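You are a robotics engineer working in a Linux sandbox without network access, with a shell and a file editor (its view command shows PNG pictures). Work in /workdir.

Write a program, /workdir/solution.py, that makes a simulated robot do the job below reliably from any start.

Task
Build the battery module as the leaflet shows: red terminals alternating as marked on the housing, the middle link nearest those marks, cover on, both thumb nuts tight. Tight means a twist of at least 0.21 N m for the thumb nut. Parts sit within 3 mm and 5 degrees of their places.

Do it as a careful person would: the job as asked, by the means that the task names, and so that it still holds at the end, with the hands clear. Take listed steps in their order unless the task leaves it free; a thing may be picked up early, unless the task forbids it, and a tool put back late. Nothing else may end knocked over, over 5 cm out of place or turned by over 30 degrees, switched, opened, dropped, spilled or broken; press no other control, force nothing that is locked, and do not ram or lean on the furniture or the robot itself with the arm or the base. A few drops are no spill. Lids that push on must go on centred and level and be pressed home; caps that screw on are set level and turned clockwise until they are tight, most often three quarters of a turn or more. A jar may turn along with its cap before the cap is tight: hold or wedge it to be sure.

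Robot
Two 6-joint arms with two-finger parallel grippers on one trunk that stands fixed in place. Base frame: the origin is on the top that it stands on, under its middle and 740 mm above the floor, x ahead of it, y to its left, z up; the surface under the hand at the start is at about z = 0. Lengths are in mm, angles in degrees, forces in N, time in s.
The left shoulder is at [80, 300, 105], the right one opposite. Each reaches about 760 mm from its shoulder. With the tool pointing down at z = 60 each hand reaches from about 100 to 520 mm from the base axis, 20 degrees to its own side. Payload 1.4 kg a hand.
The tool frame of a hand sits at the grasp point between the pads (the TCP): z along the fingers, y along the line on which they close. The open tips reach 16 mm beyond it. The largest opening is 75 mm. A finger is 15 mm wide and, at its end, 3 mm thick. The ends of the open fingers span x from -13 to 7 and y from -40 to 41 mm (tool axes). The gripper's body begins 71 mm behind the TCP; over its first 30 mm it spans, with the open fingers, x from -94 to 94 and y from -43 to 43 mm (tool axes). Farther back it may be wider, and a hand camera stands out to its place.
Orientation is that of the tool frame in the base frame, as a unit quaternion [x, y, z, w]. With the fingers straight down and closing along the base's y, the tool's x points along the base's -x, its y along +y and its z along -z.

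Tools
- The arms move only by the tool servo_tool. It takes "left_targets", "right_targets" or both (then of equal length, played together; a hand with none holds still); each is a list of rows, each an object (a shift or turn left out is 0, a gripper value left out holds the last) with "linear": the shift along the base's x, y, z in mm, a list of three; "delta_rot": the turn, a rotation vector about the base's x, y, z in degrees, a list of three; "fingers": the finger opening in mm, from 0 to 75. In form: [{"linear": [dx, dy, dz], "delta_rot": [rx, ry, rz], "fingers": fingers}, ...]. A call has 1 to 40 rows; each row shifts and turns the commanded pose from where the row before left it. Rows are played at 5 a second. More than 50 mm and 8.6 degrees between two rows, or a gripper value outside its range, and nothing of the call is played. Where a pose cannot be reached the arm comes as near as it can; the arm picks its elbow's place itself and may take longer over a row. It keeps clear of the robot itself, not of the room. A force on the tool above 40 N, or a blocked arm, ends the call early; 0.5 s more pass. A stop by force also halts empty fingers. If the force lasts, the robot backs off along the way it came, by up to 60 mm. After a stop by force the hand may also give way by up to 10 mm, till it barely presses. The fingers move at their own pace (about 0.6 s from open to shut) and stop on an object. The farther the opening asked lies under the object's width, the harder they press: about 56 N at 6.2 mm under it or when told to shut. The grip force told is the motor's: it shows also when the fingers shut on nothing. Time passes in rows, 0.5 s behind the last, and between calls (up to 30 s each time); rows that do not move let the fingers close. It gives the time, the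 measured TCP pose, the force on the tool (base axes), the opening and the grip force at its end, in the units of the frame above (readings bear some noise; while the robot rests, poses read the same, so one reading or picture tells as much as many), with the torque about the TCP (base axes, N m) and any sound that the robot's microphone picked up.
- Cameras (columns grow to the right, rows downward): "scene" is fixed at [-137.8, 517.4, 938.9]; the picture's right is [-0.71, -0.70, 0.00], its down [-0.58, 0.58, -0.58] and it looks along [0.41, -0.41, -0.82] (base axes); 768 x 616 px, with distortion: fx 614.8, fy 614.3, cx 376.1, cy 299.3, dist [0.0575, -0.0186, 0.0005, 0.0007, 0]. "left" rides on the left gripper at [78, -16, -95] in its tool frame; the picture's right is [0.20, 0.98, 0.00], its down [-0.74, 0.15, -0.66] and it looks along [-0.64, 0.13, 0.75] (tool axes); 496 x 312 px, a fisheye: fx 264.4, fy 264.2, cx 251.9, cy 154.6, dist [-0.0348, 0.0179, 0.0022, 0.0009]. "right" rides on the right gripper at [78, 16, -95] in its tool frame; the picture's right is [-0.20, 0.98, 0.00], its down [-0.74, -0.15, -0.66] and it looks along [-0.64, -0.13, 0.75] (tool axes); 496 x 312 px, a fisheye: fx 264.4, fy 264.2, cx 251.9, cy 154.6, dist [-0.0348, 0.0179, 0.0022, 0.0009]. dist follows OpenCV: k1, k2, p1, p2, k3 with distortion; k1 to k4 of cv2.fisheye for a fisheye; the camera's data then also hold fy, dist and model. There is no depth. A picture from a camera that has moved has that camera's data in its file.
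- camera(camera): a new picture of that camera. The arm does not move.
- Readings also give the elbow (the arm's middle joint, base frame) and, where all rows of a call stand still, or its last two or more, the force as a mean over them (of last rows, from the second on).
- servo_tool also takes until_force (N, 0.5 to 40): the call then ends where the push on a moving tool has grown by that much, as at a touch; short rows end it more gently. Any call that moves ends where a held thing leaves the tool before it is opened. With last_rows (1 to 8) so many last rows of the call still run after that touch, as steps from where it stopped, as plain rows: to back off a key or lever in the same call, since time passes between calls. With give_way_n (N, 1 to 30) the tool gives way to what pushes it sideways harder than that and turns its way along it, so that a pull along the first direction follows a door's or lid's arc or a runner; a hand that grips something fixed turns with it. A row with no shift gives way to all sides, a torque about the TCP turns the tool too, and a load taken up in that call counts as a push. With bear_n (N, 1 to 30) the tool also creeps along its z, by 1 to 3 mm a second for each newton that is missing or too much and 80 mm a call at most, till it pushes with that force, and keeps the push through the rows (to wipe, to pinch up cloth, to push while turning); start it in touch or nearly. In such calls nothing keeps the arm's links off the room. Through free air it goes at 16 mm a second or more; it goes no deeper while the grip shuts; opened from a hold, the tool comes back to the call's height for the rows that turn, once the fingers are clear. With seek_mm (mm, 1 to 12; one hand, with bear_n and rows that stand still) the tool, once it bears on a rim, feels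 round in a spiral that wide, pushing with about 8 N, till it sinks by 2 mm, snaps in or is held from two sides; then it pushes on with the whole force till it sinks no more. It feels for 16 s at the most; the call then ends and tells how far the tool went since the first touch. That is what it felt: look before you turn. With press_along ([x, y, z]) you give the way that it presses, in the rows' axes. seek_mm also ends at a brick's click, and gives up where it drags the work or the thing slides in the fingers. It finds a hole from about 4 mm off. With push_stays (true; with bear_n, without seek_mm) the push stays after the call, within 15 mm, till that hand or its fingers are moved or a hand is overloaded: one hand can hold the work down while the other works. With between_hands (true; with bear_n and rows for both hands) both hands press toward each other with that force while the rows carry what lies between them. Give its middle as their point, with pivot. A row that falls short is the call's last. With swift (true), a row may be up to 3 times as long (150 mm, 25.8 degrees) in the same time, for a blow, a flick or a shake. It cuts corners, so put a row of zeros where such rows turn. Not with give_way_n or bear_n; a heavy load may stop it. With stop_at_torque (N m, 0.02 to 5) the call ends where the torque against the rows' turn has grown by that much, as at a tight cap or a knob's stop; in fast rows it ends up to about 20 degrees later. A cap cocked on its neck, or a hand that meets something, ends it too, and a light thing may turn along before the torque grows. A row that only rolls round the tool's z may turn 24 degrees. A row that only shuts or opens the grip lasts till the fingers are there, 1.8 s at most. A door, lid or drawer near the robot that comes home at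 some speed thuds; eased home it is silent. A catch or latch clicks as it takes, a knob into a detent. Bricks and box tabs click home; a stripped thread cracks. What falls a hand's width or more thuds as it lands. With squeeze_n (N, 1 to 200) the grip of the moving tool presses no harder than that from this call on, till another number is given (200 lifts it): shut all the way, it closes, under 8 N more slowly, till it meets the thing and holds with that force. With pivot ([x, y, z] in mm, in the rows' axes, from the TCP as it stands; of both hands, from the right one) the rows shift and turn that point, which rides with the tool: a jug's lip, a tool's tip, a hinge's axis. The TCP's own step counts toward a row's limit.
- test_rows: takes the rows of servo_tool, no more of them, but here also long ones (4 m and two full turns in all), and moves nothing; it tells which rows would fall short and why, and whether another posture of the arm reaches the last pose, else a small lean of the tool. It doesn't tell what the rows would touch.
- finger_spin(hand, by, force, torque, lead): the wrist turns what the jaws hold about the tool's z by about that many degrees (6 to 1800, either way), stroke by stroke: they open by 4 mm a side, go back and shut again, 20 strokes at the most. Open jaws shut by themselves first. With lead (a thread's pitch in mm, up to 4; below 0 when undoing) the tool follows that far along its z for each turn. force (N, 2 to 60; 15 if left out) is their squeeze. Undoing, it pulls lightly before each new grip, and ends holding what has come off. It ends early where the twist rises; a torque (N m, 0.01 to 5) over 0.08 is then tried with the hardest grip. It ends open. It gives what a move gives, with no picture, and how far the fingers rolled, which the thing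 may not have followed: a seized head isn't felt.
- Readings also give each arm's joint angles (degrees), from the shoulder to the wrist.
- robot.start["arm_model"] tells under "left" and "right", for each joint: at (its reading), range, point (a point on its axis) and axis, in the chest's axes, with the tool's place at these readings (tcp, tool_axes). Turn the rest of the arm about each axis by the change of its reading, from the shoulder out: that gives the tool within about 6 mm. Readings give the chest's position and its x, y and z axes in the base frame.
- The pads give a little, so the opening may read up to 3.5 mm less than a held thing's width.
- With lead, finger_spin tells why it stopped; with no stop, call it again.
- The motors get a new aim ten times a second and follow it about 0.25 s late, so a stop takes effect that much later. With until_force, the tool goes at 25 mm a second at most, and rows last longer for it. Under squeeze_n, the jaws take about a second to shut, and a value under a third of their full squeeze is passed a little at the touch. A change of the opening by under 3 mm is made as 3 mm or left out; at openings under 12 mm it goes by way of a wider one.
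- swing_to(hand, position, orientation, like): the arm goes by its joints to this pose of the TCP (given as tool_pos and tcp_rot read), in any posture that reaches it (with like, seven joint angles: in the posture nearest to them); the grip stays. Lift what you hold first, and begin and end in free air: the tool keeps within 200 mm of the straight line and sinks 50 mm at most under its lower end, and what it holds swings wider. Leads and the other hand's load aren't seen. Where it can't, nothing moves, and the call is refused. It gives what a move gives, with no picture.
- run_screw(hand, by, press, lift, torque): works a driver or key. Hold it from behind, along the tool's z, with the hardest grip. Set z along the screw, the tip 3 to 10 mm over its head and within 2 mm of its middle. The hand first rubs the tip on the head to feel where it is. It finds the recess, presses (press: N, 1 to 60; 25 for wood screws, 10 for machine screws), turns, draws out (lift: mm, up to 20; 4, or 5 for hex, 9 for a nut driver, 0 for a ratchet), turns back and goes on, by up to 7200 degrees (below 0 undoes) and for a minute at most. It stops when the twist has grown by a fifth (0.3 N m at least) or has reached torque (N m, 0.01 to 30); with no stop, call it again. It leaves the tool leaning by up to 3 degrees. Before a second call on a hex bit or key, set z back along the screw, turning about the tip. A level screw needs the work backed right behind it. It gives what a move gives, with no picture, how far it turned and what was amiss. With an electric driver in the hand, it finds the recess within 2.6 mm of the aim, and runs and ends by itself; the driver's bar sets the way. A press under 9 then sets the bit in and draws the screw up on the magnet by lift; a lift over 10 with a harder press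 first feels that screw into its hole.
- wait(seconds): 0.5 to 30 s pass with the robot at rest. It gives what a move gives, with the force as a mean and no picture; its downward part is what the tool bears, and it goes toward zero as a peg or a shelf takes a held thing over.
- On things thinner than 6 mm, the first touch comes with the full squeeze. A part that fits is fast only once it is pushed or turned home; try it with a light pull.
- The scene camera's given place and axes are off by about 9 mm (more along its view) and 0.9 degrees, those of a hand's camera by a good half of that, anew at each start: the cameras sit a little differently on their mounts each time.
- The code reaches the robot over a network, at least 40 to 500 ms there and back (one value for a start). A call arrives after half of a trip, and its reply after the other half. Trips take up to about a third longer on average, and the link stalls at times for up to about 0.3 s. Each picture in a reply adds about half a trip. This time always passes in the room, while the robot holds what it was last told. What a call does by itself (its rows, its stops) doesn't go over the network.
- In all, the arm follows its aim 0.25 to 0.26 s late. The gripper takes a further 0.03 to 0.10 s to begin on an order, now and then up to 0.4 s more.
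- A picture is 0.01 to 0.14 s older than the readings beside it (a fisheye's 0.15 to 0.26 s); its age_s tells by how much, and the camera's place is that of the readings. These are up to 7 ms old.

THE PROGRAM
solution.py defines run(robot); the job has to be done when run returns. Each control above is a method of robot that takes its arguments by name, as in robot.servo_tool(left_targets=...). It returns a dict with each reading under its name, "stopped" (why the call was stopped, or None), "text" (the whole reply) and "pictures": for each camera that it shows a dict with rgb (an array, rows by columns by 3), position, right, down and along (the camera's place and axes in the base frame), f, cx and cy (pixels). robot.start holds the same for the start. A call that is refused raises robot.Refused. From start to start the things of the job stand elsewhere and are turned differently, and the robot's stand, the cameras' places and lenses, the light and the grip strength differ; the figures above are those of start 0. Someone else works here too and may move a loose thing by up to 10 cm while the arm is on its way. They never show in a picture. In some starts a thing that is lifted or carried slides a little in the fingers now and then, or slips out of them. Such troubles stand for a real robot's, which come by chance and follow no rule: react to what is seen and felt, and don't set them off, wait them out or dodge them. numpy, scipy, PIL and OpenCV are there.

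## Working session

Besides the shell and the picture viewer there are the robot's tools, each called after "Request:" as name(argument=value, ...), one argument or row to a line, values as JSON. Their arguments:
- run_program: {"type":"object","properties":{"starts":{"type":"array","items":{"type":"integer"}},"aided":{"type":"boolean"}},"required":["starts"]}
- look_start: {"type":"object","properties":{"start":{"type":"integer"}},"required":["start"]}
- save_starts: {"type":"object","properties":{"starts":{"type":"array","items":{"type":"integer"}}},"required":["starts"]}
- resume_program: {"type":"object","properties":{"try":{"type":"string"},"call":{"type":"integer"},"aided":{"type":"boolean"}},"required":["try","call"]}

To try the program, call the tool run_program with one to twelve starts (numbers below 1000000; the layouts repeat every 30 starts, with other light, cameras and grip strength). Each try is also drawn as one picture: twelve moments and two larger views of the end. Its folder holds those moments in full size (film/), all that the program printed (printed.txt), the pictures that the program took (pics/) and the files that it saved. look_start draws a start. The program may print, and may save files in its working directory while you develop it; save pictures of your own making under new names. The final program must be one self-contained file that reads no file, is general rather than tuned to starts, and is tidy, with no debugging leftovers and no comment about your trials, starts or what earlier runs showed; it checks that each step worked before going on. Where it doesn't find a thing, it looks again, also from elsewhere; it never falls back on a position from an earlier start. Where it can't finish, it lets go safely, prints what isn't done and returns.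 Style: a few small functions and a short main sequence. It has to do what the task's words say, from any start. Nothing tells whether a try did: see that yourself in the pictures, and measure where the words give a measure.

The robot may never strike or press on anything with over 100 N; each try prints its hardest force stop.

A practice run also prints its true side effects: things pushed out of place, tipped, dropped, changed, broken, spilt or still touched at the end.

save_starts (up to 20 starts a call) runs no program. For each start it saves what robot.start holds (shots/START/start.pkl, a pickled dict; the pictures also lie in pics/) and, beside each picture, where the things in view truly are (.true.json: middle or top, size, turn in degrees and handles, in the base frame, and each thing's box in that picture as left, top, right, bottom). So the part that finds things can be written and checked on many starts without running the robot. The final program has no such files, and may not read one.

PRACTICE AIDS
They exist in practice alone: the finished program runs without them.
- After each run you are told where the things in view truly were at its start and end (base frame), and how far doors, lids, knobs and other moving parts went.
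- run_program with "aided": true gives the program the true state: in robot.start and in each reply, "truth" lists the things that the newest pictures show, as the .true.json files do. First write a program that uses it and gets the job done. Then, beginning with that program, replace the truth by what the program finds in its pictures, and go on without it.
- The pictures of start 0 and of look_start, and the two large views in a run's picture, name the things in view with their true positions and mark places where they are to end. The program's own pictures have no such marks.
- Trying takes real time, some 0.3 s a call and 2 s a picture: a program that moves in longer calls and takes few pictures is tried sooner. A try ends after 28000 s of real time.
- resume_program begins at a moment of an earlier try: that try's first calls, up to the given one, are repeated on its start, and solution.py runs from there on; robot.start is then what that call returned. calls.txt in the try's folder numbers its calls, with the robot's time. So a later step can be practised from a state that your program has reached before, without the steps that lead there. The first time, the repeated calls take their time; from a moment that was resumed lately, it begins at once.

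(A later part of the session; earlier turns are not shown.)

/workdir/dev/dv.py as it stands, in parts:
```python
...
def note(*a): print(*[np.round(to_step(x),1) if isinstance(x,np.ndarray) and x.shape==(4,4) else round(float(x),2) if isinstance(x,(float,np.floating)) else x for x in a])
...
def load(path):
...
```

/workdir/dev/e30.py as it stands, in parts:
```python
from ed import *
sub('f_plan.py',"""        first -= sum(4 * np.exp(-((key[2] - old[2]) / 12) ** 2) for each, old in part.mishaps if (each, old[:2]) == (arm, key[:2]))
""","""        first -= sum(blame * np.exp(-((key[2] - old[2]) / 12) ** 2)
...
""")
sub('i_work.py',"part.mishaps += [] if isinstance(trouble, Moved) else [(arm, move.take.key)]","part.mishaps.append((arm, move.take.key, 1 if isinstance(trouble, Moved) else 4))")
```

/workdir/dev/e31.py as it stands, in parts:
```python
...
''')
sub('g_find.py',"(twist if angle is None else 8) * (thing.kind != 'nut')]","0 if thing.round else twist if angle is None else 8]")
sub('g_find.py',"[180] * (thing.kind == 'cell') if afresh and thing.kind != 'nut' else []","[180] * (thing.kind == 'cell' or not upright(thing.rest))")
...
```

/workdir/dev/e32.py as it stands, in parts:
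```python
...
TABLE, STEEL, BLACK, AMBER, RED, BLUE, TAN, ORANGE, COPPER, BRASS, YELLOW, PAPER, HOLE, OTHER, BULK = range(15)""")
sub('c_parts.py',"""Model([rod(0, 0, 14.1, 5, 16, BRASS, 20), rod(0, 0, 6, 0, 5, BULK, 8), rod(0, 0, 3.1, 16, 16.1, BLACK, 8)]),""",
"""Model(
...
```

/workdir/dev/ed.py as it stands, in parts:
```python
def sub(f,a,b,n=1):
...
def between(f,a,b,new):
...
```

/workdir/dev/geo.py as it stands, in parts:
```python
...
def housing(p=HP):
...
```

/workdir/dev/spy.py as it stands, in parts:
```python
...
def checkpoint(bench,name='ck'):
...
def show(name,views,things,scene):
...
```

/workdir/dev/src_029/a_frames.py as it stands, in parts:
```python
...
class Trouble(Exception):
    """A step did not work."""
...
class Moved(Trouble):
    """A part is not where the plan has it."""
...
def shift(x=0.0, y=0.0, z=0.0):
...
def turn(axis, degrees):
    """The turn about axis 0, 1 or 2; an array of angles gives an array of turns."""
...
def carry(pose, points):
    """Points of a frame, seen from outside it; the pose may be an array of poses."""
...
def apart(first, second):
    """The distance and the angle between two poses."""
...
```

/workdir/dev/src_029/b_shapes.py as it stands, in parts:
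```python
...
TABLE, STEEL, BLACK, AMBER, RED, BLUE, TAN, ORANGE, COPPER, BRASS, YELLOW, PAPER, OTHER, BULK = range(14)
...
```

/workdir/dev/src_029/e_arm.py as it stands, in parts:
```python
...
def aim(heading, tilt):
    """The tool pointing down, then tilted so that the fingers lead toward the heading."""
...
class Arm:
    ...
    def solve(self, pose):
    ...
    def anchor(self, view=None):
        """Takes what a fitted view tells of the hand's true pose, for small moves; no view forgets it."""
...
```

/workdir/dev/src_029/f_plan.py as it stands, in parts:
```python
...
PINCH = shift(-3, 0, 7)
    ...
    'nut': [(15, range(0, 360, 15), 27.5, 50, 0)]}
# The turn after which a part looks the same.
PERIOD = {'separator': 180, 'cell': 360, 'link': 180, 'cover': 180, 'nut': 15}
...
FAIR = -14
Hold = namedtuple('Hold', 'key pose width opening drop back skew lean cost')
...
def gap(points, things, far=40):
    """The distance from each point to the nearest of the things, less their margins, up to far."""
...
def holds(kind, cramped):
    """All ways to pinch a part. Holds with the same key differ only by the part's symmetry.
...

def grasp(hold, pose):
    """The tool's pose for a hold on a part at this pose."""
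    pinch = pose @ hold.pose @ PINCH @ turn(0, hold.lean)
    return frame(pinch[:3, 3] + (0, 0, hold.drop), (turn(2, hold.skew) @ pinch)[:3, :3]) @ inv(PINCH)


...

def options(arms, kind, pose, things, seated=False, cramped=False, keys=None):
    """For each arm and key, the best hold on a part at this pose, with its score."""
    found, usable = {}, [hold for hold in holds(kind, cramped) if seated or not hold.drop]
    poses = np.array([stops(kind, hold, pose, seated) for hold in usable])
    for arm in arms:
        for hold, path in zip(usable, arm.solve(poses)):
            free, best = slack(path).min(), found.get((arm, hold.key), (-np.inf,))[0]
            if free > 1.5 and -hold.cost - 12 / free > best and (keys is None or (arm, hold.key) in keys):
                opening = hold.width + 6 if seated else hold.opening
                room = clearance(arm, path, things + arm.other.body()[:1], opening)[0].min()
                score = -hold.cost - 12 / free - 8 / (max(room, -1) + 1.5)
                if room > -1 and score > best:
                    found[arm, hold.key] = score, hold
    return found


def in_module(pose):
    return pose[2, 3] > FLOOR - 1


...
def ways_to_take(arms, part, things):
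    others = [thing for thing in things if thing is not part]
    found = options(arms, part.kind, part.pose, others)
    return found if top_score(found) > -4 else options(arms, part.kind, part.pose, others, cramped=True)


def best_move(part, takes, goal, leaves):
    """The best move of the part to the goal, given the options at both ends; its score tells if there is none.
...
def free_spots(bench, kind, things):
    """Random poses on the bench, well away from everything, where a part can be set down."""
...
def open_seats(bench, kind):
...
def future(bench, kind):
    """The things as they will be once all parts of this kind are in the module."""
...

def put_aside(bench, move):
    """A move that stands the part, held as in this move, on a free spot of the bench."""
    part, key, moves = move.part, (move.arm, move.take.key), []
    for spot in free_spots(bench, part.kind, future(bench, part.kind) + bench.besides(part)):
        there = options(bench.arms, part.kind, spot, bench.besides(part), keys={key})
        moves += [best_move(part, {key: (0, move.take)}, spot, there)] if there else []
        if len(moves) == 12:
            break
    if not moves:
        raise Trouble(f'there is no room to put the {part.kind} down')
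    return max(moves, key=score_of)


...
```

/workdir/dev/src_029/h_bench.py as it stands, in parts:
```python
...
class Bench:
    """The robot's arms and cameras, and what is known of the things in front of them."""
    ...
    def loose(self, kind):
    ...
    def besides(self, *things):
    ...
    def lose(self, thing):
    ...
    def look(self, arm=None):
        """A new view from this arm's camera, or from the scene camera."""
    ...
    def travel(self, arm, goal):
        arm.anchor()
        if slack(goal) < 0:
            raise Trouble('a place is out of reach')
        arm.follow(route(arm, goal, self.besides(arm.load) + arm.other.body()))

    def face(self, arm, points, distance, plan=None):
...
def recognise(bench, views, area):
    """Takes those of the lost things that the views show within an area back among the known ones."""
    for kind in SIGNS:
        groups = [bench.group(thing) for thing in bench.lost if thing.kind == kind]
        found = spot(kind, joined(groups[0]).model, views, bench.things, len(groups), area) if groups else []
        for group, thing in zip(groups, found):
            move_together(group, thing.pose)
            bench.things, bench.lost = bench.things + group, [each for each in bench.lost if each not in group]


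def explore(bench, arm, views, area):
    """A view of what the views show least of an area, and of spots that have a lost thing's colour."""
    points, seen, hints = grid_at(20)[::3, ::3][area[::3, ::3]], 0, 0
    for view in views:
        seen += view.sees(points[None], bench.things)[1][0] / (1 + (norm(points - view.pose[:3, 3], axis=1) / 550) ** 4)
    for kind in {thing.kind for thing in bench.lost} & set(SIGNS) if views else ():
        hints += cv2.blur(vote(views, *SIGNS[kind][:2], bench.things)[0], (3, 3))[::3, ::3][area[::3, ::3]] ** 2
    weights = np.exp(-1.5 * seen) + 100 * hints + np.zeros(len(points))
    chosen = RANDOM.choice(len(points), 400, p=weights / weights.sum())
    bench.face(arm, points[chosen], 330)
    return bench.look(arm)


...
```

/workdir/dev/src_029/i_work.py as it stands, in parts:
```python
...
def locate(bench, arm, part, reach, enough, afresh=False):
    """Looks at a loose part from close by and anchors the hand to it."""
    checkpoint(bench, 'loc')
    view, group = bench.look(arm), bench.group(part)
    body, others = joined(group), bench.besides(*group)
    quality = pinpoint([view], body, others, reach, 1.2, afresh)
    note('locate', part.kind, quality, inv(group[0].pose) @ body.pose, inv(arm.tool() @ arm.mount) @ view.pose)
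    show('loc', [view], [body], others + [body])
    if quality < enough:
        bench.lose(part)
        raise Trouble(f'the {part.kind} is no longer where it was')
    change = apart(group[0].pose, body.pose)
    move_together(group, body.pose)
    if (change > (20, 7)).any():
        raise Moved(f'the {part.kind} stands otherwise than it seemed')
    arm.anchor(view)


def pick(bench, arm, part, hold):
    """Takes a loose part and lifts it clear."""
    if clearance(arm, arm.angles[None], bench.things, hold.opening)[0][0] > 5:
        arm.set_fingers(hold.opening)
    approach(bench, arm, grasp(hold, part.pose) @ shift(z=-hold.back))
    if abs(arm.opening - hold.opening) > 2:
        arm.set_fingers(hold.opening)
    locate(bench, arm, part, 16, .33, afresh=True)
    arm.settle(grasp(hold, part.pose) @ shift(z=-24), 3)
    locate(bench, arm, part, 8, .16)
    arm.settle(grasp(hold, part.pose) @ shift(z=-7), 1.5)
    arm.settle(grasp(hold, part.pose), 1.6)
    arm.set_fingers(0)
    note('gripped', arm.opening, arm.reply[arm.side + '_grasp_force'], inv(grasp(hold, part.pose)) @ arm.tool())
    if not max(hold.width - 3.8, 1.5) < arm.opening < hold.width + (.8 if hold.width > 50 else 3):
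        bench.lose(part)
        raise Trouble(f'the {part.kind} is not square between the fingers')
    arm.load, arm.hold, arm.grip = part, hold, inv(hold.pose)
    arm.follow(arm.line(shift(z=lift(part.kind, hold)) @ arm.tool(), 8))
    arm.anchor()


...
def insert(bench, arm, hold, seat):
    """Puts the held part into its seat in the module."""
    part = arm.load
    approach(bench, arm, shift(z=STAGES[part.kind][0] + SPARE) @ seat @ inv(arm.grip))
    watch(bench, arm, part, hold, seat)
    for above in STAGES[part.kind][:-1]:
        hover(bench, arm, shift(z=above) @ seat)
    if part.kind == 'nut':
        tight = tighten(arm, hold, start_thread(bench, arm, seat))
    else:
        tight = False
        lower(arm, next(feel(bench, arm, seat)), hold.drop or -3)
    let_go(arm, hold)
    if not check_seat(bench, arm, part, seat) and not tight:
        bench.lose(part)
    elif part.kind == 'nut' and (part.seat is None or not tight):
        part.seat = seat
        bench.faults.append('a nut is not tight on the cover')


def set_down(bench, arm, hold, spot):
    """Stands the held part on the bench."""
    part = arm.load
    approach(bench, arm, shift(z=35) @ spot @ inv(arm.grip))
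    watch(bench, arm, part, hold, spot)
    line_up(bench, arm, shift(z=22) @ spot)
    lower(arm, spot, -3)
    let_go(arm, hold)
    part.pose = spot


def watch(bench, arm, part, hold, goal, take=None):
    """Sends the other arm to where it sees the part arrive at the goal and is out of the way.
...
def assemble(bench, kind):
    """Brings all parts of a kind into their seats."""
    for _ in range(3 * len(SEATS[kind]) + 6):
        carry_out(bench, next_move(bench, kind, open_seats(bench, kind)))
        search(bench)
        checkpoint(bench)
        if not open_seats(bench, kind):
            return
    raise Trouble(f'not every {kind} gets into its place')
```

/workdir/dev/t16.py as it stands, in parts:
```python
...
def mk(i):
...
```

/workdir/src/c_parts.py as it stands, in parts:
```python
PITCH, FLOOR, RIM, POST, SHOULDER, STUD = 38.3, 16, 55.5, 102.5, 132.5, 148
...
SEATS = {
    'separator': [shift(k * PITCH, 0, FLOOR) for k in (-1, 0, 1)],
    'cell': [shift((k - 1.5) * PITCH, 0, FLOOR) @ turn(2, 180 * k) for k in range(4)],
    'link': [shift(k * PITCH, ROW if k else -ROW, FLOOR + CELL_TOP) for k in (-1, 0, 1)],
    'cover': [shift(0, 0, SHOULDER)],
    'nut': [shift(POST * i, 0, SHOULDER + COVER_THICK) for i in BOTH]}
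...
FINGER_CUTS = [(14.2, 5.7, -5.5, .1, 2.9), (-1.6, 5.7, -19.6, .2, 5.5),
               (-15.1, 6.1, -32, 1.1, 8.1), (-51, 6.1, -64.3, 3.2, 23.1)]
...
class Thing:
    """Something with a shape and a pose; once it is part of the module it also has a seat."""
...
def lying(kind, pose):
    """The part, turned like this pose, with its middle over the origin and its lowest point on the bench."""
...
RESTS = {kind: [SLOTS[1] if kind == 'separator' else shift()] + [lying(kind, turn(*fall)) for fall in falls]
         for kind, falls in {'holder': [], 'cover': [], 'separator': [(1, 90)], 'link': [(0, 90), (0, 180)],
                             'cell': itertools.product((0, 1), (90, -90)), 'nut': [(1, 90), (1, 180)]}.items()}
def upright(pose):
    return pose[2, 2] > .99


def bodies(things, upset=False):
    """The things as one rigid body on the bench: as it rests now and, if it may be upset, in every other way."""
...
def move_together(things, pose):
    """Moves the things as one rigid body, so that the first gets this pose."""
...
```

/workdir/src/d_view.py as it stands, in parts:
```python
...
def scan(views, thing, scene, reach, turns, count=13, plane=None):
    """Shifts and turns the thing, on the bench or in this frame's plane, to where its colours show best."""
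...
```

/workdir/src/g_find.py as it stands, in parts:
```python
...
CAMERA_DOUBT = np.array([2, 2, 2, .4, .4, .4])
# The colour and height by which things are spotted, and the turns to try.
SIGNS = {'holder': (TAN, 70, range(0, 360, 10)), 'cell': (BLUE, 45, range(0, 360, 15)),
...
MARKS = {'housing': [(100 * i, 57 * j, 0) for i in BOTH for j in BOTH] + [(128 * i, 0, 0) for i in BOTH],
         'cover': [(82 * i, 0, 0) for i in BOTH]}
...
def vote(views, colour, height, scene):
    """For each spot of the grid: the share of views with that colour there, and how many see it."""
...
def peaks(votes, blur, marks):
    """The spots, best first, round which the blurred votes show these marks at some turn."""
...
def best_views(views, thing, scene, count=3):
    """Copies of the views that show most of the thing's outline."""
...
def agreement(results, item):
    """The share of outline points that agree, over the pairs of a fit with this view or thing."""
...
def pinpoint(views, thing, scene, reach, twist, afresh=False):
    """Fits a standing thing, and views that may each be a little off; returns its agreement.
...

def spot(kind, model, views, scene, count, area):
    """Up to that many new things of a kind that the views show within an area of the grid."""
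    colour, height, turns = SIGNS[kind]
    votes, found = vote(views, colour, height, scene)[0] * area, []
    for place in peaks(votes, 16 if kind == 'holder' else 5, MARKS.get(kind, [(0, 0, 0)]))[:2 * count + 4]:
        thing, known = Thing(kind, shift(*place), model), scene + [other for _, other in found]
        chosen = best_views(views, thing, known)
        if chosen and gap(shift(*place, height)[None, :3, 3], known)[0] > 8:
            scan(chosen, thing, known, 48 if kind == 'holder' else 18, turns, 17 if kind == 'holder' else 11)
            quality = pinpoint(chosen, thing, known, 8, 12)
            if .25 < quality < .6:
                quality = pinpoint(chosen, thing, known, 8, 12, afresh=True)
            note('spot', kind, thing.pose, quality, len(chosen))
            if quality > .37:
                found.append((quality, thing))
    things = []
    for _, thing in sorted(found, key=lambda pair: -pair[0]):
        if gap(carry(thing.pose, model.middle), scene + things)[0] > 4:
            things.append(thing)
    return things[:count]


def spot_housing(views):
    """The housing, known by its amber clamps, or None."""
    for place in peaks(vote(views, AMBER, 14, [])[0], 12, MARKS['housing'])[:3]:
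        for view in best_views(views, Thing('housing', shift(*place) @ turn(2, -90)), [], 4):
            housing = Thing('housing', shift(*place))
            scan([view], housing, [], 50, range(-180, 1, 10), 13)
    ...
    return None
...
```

View /workdir/dev/a.png

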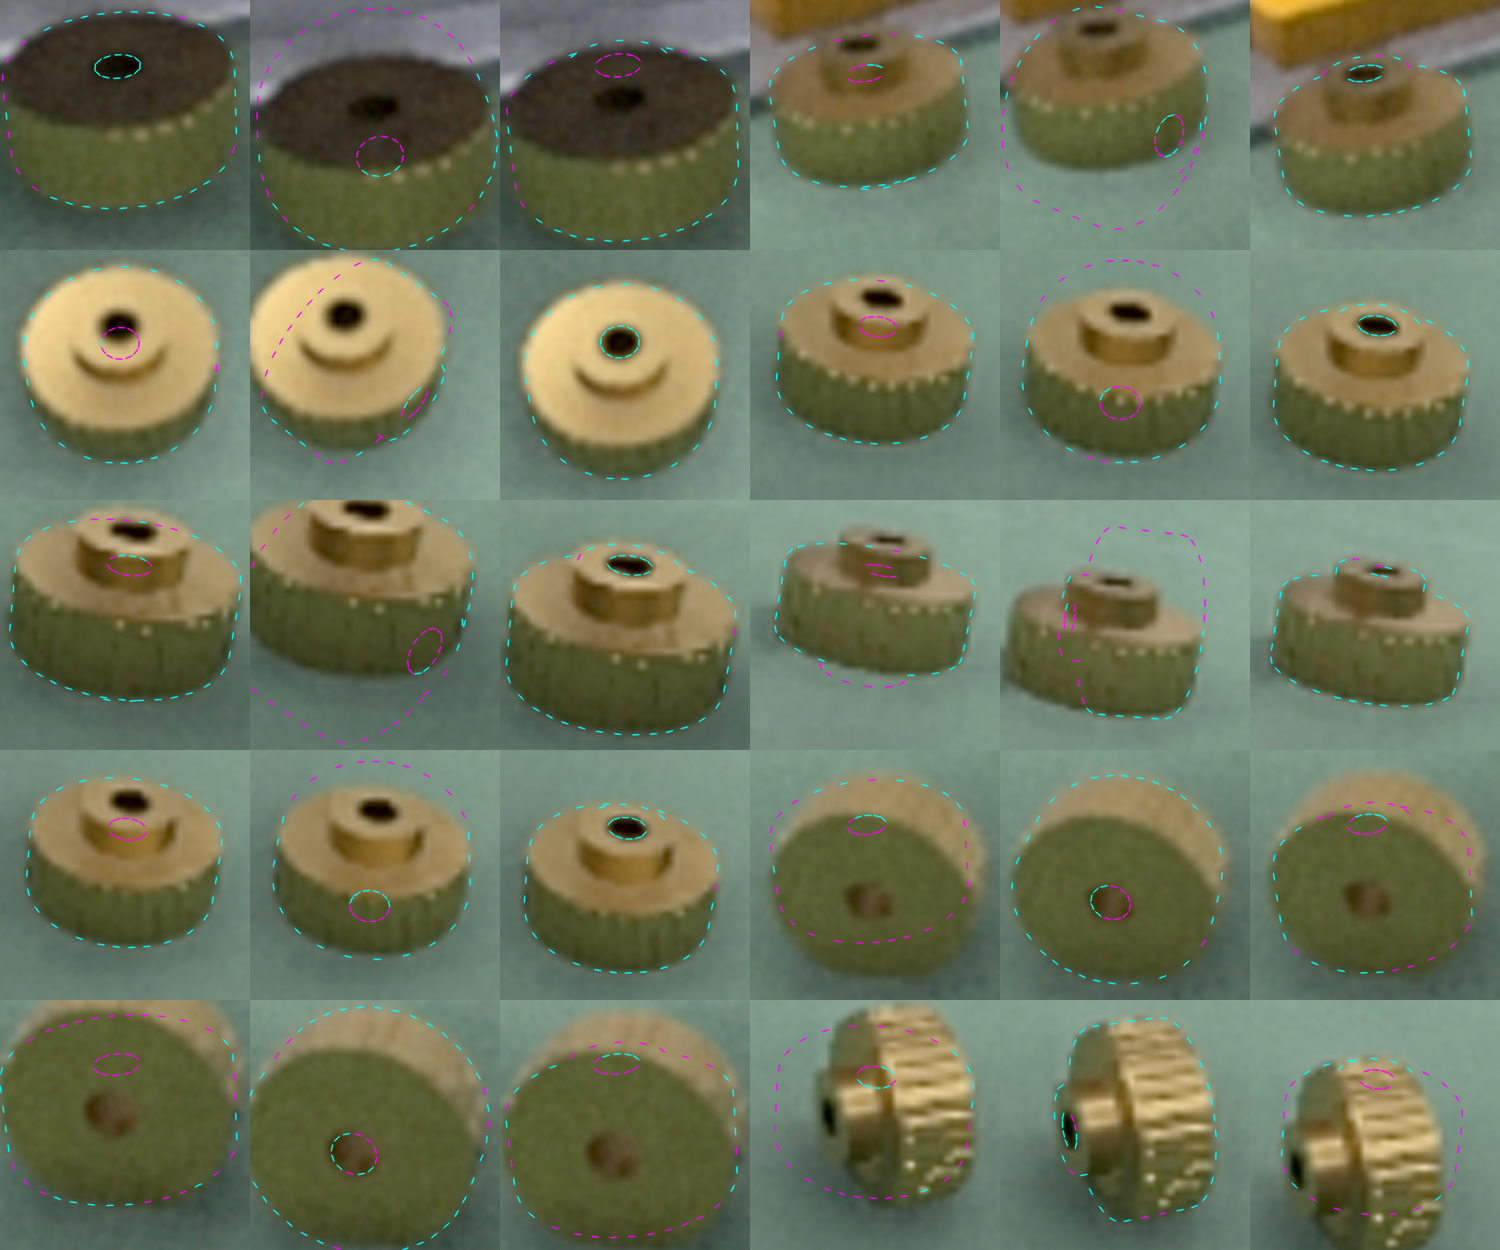

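```bash
cd /workdir/dev; cat > e33.py <<'E'
from ed import *
sub('c_parts.py',"pose[2, 2] > .99","pose[2, 2] > .5")
between('g_find.py',"# The colour and height by which","MARKS =",'''# The colour and height by which things are spotted, and the step between the turns to try.
SIGNS = {'holder': (TAN, 70, 10), 'separator': (TAN, 70, 10), 'cell': (BLUE, 45, 15),
         'cover': (YELLOW, 5, 5), 'link': (ORANGE, 11, 15), 'nut': (BRASS, 12, 15)}
''')
between('g_find.py',"def spot(kind,","def spot_housing",'''def match(views, body, scene):
    """Fits a body that is only roughly placed and may have any turn; returns its agreement."""
    reach, count = (48, 17) if body.kind == 'holder' else (18, 11)
    scan(views, body, scene, reach, [0] if body.round else range(0, 360, SIGNS[body.kind][2]), count)
    quality = pinpoint(views, body, scene, 8, 12)
    return pinpoint(views, body, scene, 8, 12, afresh=True) if .25 < quality < .6 else quality


def candidates(shape, views, scene, count, area):
    """Copies of a body where the views show it within an area of the grid, with their agreements."""
    colour, height, _ = SIGNS[shape.kind]
    height, found = min(height, .7 * shape.model.high[2]), {}
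    votes = vote(views, colour, height, scene)[0] * area
    for place in peaks(votes, 16 if shape.kind == 'holder' else 5, MARKS.get(shape.kind, [(0, 0, 0)]))[:2 * count + 4]:
        body, known = Thing(shape.kind, shift(*place), shape.model, rest=shape.rest), scene + list(found)
        chosen = best_views(views, body, known)
        if chosen and gap(shift(*place, height)[None, :3, 3], known)[0] > 8:
            quality = match(chosen, body, known)
            note('spot', body.kind, body.pose, quality, len(chosen), body.rest[2, :3])
            if quality > .37:
                found[body] = quality
    return found


def spot(shapes, views, scene, count, area):
    """Up to that many new bodies of these shapes that the views show within an area of the grid."""
    found, chosen = {}, []
    for shape in shapes:
        found.update(candidates(shape, views, scene, count, area))
    for body in sorted(found, key=found.get, reverse=True):
        if gap(carry(body.pose, body.model.middle), scene + chosen)[0] > 4:
            chosen.append(body)
    return chosen[:count]


''')
between('h_bench.py',"    for kind in SIGNS:\n        groups","def explore",'''    for kind in SIGNS:
        groups = [bench.group(thing) for thing in bench.lost if thing.kind == kind == bench.group(thing)[0].kind]
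        shapes = bodies(groups[0], any(group[0].mishaps for group in groups)) if groups else []
        for group, body in zip(groups, spot(shapes, views, bench.things, len(groups), area)):
            move_together(group, body.pose @ body.rest)
            bench.things, bench.lost = bench.things + group, [each for each in bench.lost if each not in group]


''')
sub('h_bench.py',"{thing.kind for thing in bench.lost} & set(SIGNS) if views","{thing.kind for thing in bench.lost} if views")
between('i_work.py','    """Looks at a loose part from close by',"def pick",'''    """Looks at a loose part from close by and anchors the hand to it. After a mishap it may lie in any way."""
    checkpoint(bench, 'loc')
    first, group = bench.look(arm), bench.group(part)
    others, found = bench.besides(*group), []
    for body in bodies(group, afresh and part.mishaps):
        view = copy.copy(first)
        quality = match([view], body, others) - .05 if found else pinpoint([view], body, others, reach, 1.2, afresh)
        found.append((quality, view, body))
    quality, view, body = max(found, key=lambda each: each[0])
    note('locate', part.kind, quality, inv(group[0].pose) @ body.pose @ body.rest, inv(arm.tool() @ arm.mount) @ view.pose, *(q for q, _, _ in found))
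    show('loc', [view], [body], others + [body])
    if quality < enough:
        bench.lose(part)
        raise Trouble(f'the {part.kind} is no longer where it was')
    change = apart(group[0].pose, body.pose @ body.rest)
    move_together(group, body.pose @ body.rest)
    if (change > (20, 7)).any():
        raise Moved(f'the {part.kind} stands otherwise than it seemed')
    arm.anchor(view)


''')
sub('i_work.py',"""and not tight:
        bench.lose(part)
    elif part.kind""","""and not tight:
        bench.lose(part)
        raise Trouble(f'the {part.kind} does not show in its place')
    if part.kind""")
sub('i_work.py','"""Stands the held part on the bench."""','"""Puts the held part on the bench; after a mishap it has to be looked for there."""')
sub('i_work.py',"    part.pose = spot\n","    part.pose = spot\n    if part.mishaps:\n        bench.lose(part)\n")
sub('i_work.py',"3 * len(SEATS[kind]) + 6","3 * len(SEATS[kind]) + 12")
# planner
sub('f_plan.py',"# The turn after which a part looks the same.","""# For a fallen part: height of the pinch, headings, width, and how far over its seat it may be let go.
FALLEN_GRASPS = {
    'separator': [(85, (0, 180), 55.4, 27)],
    'cell': [(80, (0, 180), 56, 0), (80, (90, 270), 26, 0)],
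    'link': [(1, (90, 270), 56, 0)],
    'nut': [(10.5, range(0, 360, 15), 27.5, 0)]}
# The axis and angle by which a fallen part is turned in one move, and the height from which it then drops.
TIPPING = {'separator': (1, 0, 0), 'cell': (0, 90, 0), 'link': (0, 62, 9), 'nut': (1, 72, 3)}
# The turn after which a part looks the same.""")
sub('f_plan.py',"def grasp(hold, pose):",'''def fallen_holds(part):
    """The ways to pinch a fallen part from above, with the fingertips just over the bench."""
    tips, floor = [(x, 0, FINGER_CUTS[0][0]) for x in FINGER_CUTS[0][1:3]], 0 if part.kind == 'separator' else 2.5
    for height, headings, width, drop in FALLEN_GRASPS[part.kind]:
        for heading, tilt, above in itertools.product(headings, range(-180, 180, 3), {0, drop}):
            tool = part.pose @ shift(z=height) @ aim(heading, tilt) @ inv(PINCH)
            if tool[2, 2] < -.65 and abs(tool[2, 1]) < .1:
                pose = inv(part.pose) @ shift(z=max(floor - carry(tool, tips)[:, 2].min(), 0)) @ tool
                key = height, heading % PERIOD[part.kind], tilt
                yield Hold(key, pose, width, min(width + 22, 75), above, 60, 0, 0, 0)


def grasp(hold, pose):''')
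sub('f_plan.py',"seated=False, cramped=False, keys=None):","seated=False, ways=None, keys=None):")
sub('f_plan.py',"for hold in holds(kind, cramped) if seated","for hold in ways or holds(kind, False) if seated")
sub('f_plan.py',"others, cramped=True)","others, ways=holds(part.kind, True))")
sub('f_plan.py',"return pose[2, 3] > FLOOR - 1","return pose[2, 3] > FLOOR - 1 and upright(pose)")
sub('f_plan.py',"def put_aside(bench, move):",'''def turn_over(bench, part):
    """A move that brings a fallen part nearer to upright or, failing that, to another spot.

    A separator cannot stand by itself; it is taken by its nearer end and goes straight to a seat.
    """
    def move_to(goal, cost=0):
        move = best_move(part, takes, goal, options(bench.arms, kind, goal, things, in_module(goal), ways, takes))
        return move._replace(score=move.score - cost)

    kind, things = part.kind, bench.besides(part)
    if kind == 'separator' and part.pose[0, 2] > 0:
        part.pose = part.pose @ shift(z=part.model.high[2]) @ turn(0, 180)
    ways, (axis, angle, height) = list(fallen_holds(part)), TIPPING[kind]
    takes = options(bench.arms, kind, part.pose, things, ways=ways)
    seats = [seat @ turn(2, side) for seat in open_seats(bench, kind) for side in (0, 180) if kind == 'separator']
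    best = max([best_move(part, {}, None, {}), *map(move_to, seats)], key=score_of)
    tipped = shift(z=height) @ lying(kind, turn(axis, 90 - 90 * round(part.pose[2, 2]) - angle))
    for count, spot in enumerate(free_spots(bench, kind, things + future(bench, kind)) if takes and not best.arm else ()):
        best = max(best, move_to(spot @ tipped), move_to(spot @ lying(kind, part.pose), 14), key=score_of)
        if best.score > FAIR + 8 - count / 10:
            break
    if not best.arm:
        raise Trouble(f'the fallen {kind} cannot be taken up')
    return best


def put_aside(bench, move):''')
sub('f_plan.py',"""        arm.anchor()
    takes = {part""","""        arm.anchor()
    for part in parts:
        if not upright(part.pose):
            return turn_over(bench, part)
    takes = {part""")
E
python3 e33.py; cat t16.py | head -30; cat > t57.py <<'E'
# planning for fallen parts at random places
import dv
from t16 import *
G=dv.__dict__
def nop(*a,**k): pass
for n in('note','show','checkpoint'): G[n]=nop
kinds=sys.argv[1].split(',')
for kind in kinds:
  for r,rest in enumerate(RESTS[kind][1:]):
    out=[];t0=time.time()
    for i in range(int(sys.argv[2])):
        t=mk(i*7%30);G['RANDOM']=R=np.random.default_rng(i)
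        class Rb: start=pickle.load(open(f'../shots/{i*7%30}/start.pkl','rb'))
        b=Bench(Rb);b.things=t.things;b.housing=t.housing;b.lost=[]
        for a in b.arms: a.angles=a.solve(shift(*a.base[:2,3])@shift(195,0,200)@aim(0,15))
        ks=list(SEATS)
        for k in ks[:ks.index(kind)]:
            b.things=b.besides(*b.loose(k))
            for s in SEATS[k]:
                th=Thing(k,b.housing.pose@s);th.seat=th.pose;b.things.append(th)
        p=b.loose(kind)[0];p.pose=next(free_spots(b,kind,b.besides(p)))@rest
        try:
            m=turn_over(b,p)
            w=lambda T:np.degrees(np.arcsin(-T[2,0]))
            out.append('%.0f(%.0f>%.0f)%s'%(m.score,w(p.pose@m.take.pose),w(m.goal@m.take.pose),'S%.0f'%carry(inv(b.housing.pose),m.goal[:3,3])[0,0] if in_module(m.goal) else '=' if abs(m.goal[2,2]-p.pose[2,2])<.05 else ''))
        except Trouble as e: out.append('X%s'%p.pose[:2,3].round())
    print(kind,rest[2,:3].round(),' '.join(out),'%.0fs'%(time.time()-t0),flush=True)
E
export OMP_NUM_THREADS=1 OPENBLAS_NUM_THREADS=1; (timeout 500 python3 t57.py separator,cell 8 & timeout 500 python3 t57.py nut,link 8; wait)
```

```text
from dv import *
class B:
    def loose(s,kind): return [t for t in s.things if t.kind==kind and t.seat is None]
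    def besides(s,*t): return [x for x in s.things if x not in t]
    def module(s): return [x for x in s.things if x.seat is not None]
def mk(i):
    class R: start=pickle.load(open(f'../shots/{i}/start.pkl','rb'))
    b=B();b.arms=[Arm(R,s) for s in('left','right')];b.arms[0].other=b.arms[1];b.arms[1].other=b.arms[0]
    b.things=true_things(i);b.housing=[t for t in b.things if t.kind=='housing'][0];b.housing.seat=b.housing.pose
    b.things+=[Thing('mast',shift()),Thing('wall',b.housing.pose@shift(y=372))]
    return b
def why(b,t,n=4):
    res=[]
    for arm in b.arms:
        for h in holds(t.kind):
            if h.drop: continue
            p=arm.solve(stops(h,t.pose,min(STAGES[t.kind][0],40)));f=slack(p).min()
            if f>0:
                rs=[(clearance(arm,p,[o],h.opening)[0],o.kind) for o in b.besides(t)+arm.other.body()[:1]]
                r,k=min(rs,key=lambda x:x[0].min())
                res.append((round(float(r.min()),1),arm.side,h.key,round(float(f),1),k,int(r.argmin())))
    return sorted(res,reverse=True)[:n]
if __name__=='__main__':
  for i in range(30):
    b=mk(i)
    for t in b.things:
        if t.kind in GRASPS:
            o=options(b.arms,t.kind,t.pose,b.besides(t))
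            s=max([x[0] for x in o.values()],default=-99)
            if s<-6: print(i,t.kind,to_step(t.pose)[[0,1,5]],'H',to_step(inv(b.housing.pose)@t.pose)[[0,1,5]],round(s),why(b,t),flush=True)
separator [-1.  0.  0.] -6(24>24)= -5(-30>60)S0 -6(15>15)= -5(-30>60)S0 -11(-36>54)S0 -6(-6>-6)= -7(24>-66)S-38 -6(9>9)= 5s
cell [0. 1. 0.] -2(-27>63) -2(24>-66) -7(-30>60) -16(0>0)= -2(-39>51) -3(-27>63) -5(27>-63) -7(-18>72) 8s
nut [-1.  0.  0.] -17(0>0)= -17(0>0)= -3(36>-36) -3(-30>42) -17(3>3)= -3(39>-33) -5(45>-27) -4(-36>36) 14s
cell [ 0. -1.  0.] -2(24>-66) -16(39>39)= -3(-42>48) -16(21>21)= -16(45>45)= -3(-24>66) -4(-36>54) -16(39>39)= 16s
nut [-0.  0. -1.] -3(-33>39) -3(42>-30) -5(48>-23) -4(45>-26) -3(-33>39) -6(48>-23) -5(-33>37) -4(48>-24) 24s
link [0. 1. 0.] -3(-24>38) -6(-15>47) -4(-18>44) -8(21>-41) -4(-15>47) -4(-15>47) -5(30>-32) -4(45>-17) 5s
link [ 0.  0. -1.] -4(-39>23) -4(-12>50) -4(42>-20) -3(-15>47) -3(45>-17) -2(-15>47) -5(30>-32) -3(45>-17) 4s
cell [-1.  0.  0.] -17(0>0)= -6(-30>60) -7(39>-51) -3(-30>60) -17(0>0)= -17(-3>-3)= -3(27>-63) -17(-21>-21)= 22s
cell [1. 0. 0.] -4(30>-60) -2(-33>57) -4(-18>72) -2(-27>63) -3(45>-45) -17(-3>-3)= -17(0>0)= -4(-24>66) 11s
```

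```bash
cd /workdir; ls; wc -l src/*; ls dev | head -150; ls tries 2>/dev/null | tail -20
```

```text
dev
pics
runs
shots
solution.py
src
start0
   88 src/a_frames.py
   75 src/b_shapes.py
  110 src/c_parts.py
  243 src/d_view.py
  197 src/e_arm.py
  309 src/f_plan.py
  142 src/g_find.py
  223 src/h_bench.py
  402 src/i_work.py
   16 src/j_main.py
 1805 total
a.png
b.png
ba.py
build.py
cal1.pkl
cal2.pkl
cam.py
ckname.py
dims.json
dims2.json
dv.py
dv2.py
e1.py
e21.py
e22.py
e23.py
e24.py
e25.py
e26.py
e27.py
e28.py
e29.py
e30.py
e31.py
e32.py
e33.py
ed.py
ev.py
ev0.py
ev2.py
explib.py
fake.py
fing.py
geo.py
hba.pkl
hsv.pkl
hviews.pkl
kin.py
kin2.py
l0.png
l1.png
lay.py
lg.py
m0.png
m1.png
m2.png
mont.py
nt.sh
o1.txt
o2.txt
off.py
p1.py
p2.py
plot.py
rp.py
spy.py
src_029
t1.py
t10.py
t11.py
t12.py
t13.py
t14.py
t15.py
t16.py
t17.py
t18.py
t19.py
t2.py
t20.py
t21.py
t22.py
t23.py
t24.py
t25.py
t26.py
t27.py
t28.py
t29.py
t3.py
t30.py
t31.py
t32.py
t33.py
t34.py
t35.py
t36.py
t4.py
t40.py
t41.py
t42.py
t43.py
t44.py
t45.py
t46.py
t47.py
t48.py
t49.py
t5.py
t50.py
t51.py
t52.py
t53.py
t54.py
t55.py
t56.py
t57.py
t6.py
t7.py
t8.py
t9.py
vis.py
x1.py
x10.py
x2.py
x3.py
x4.py
x5.py
x9.py
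```

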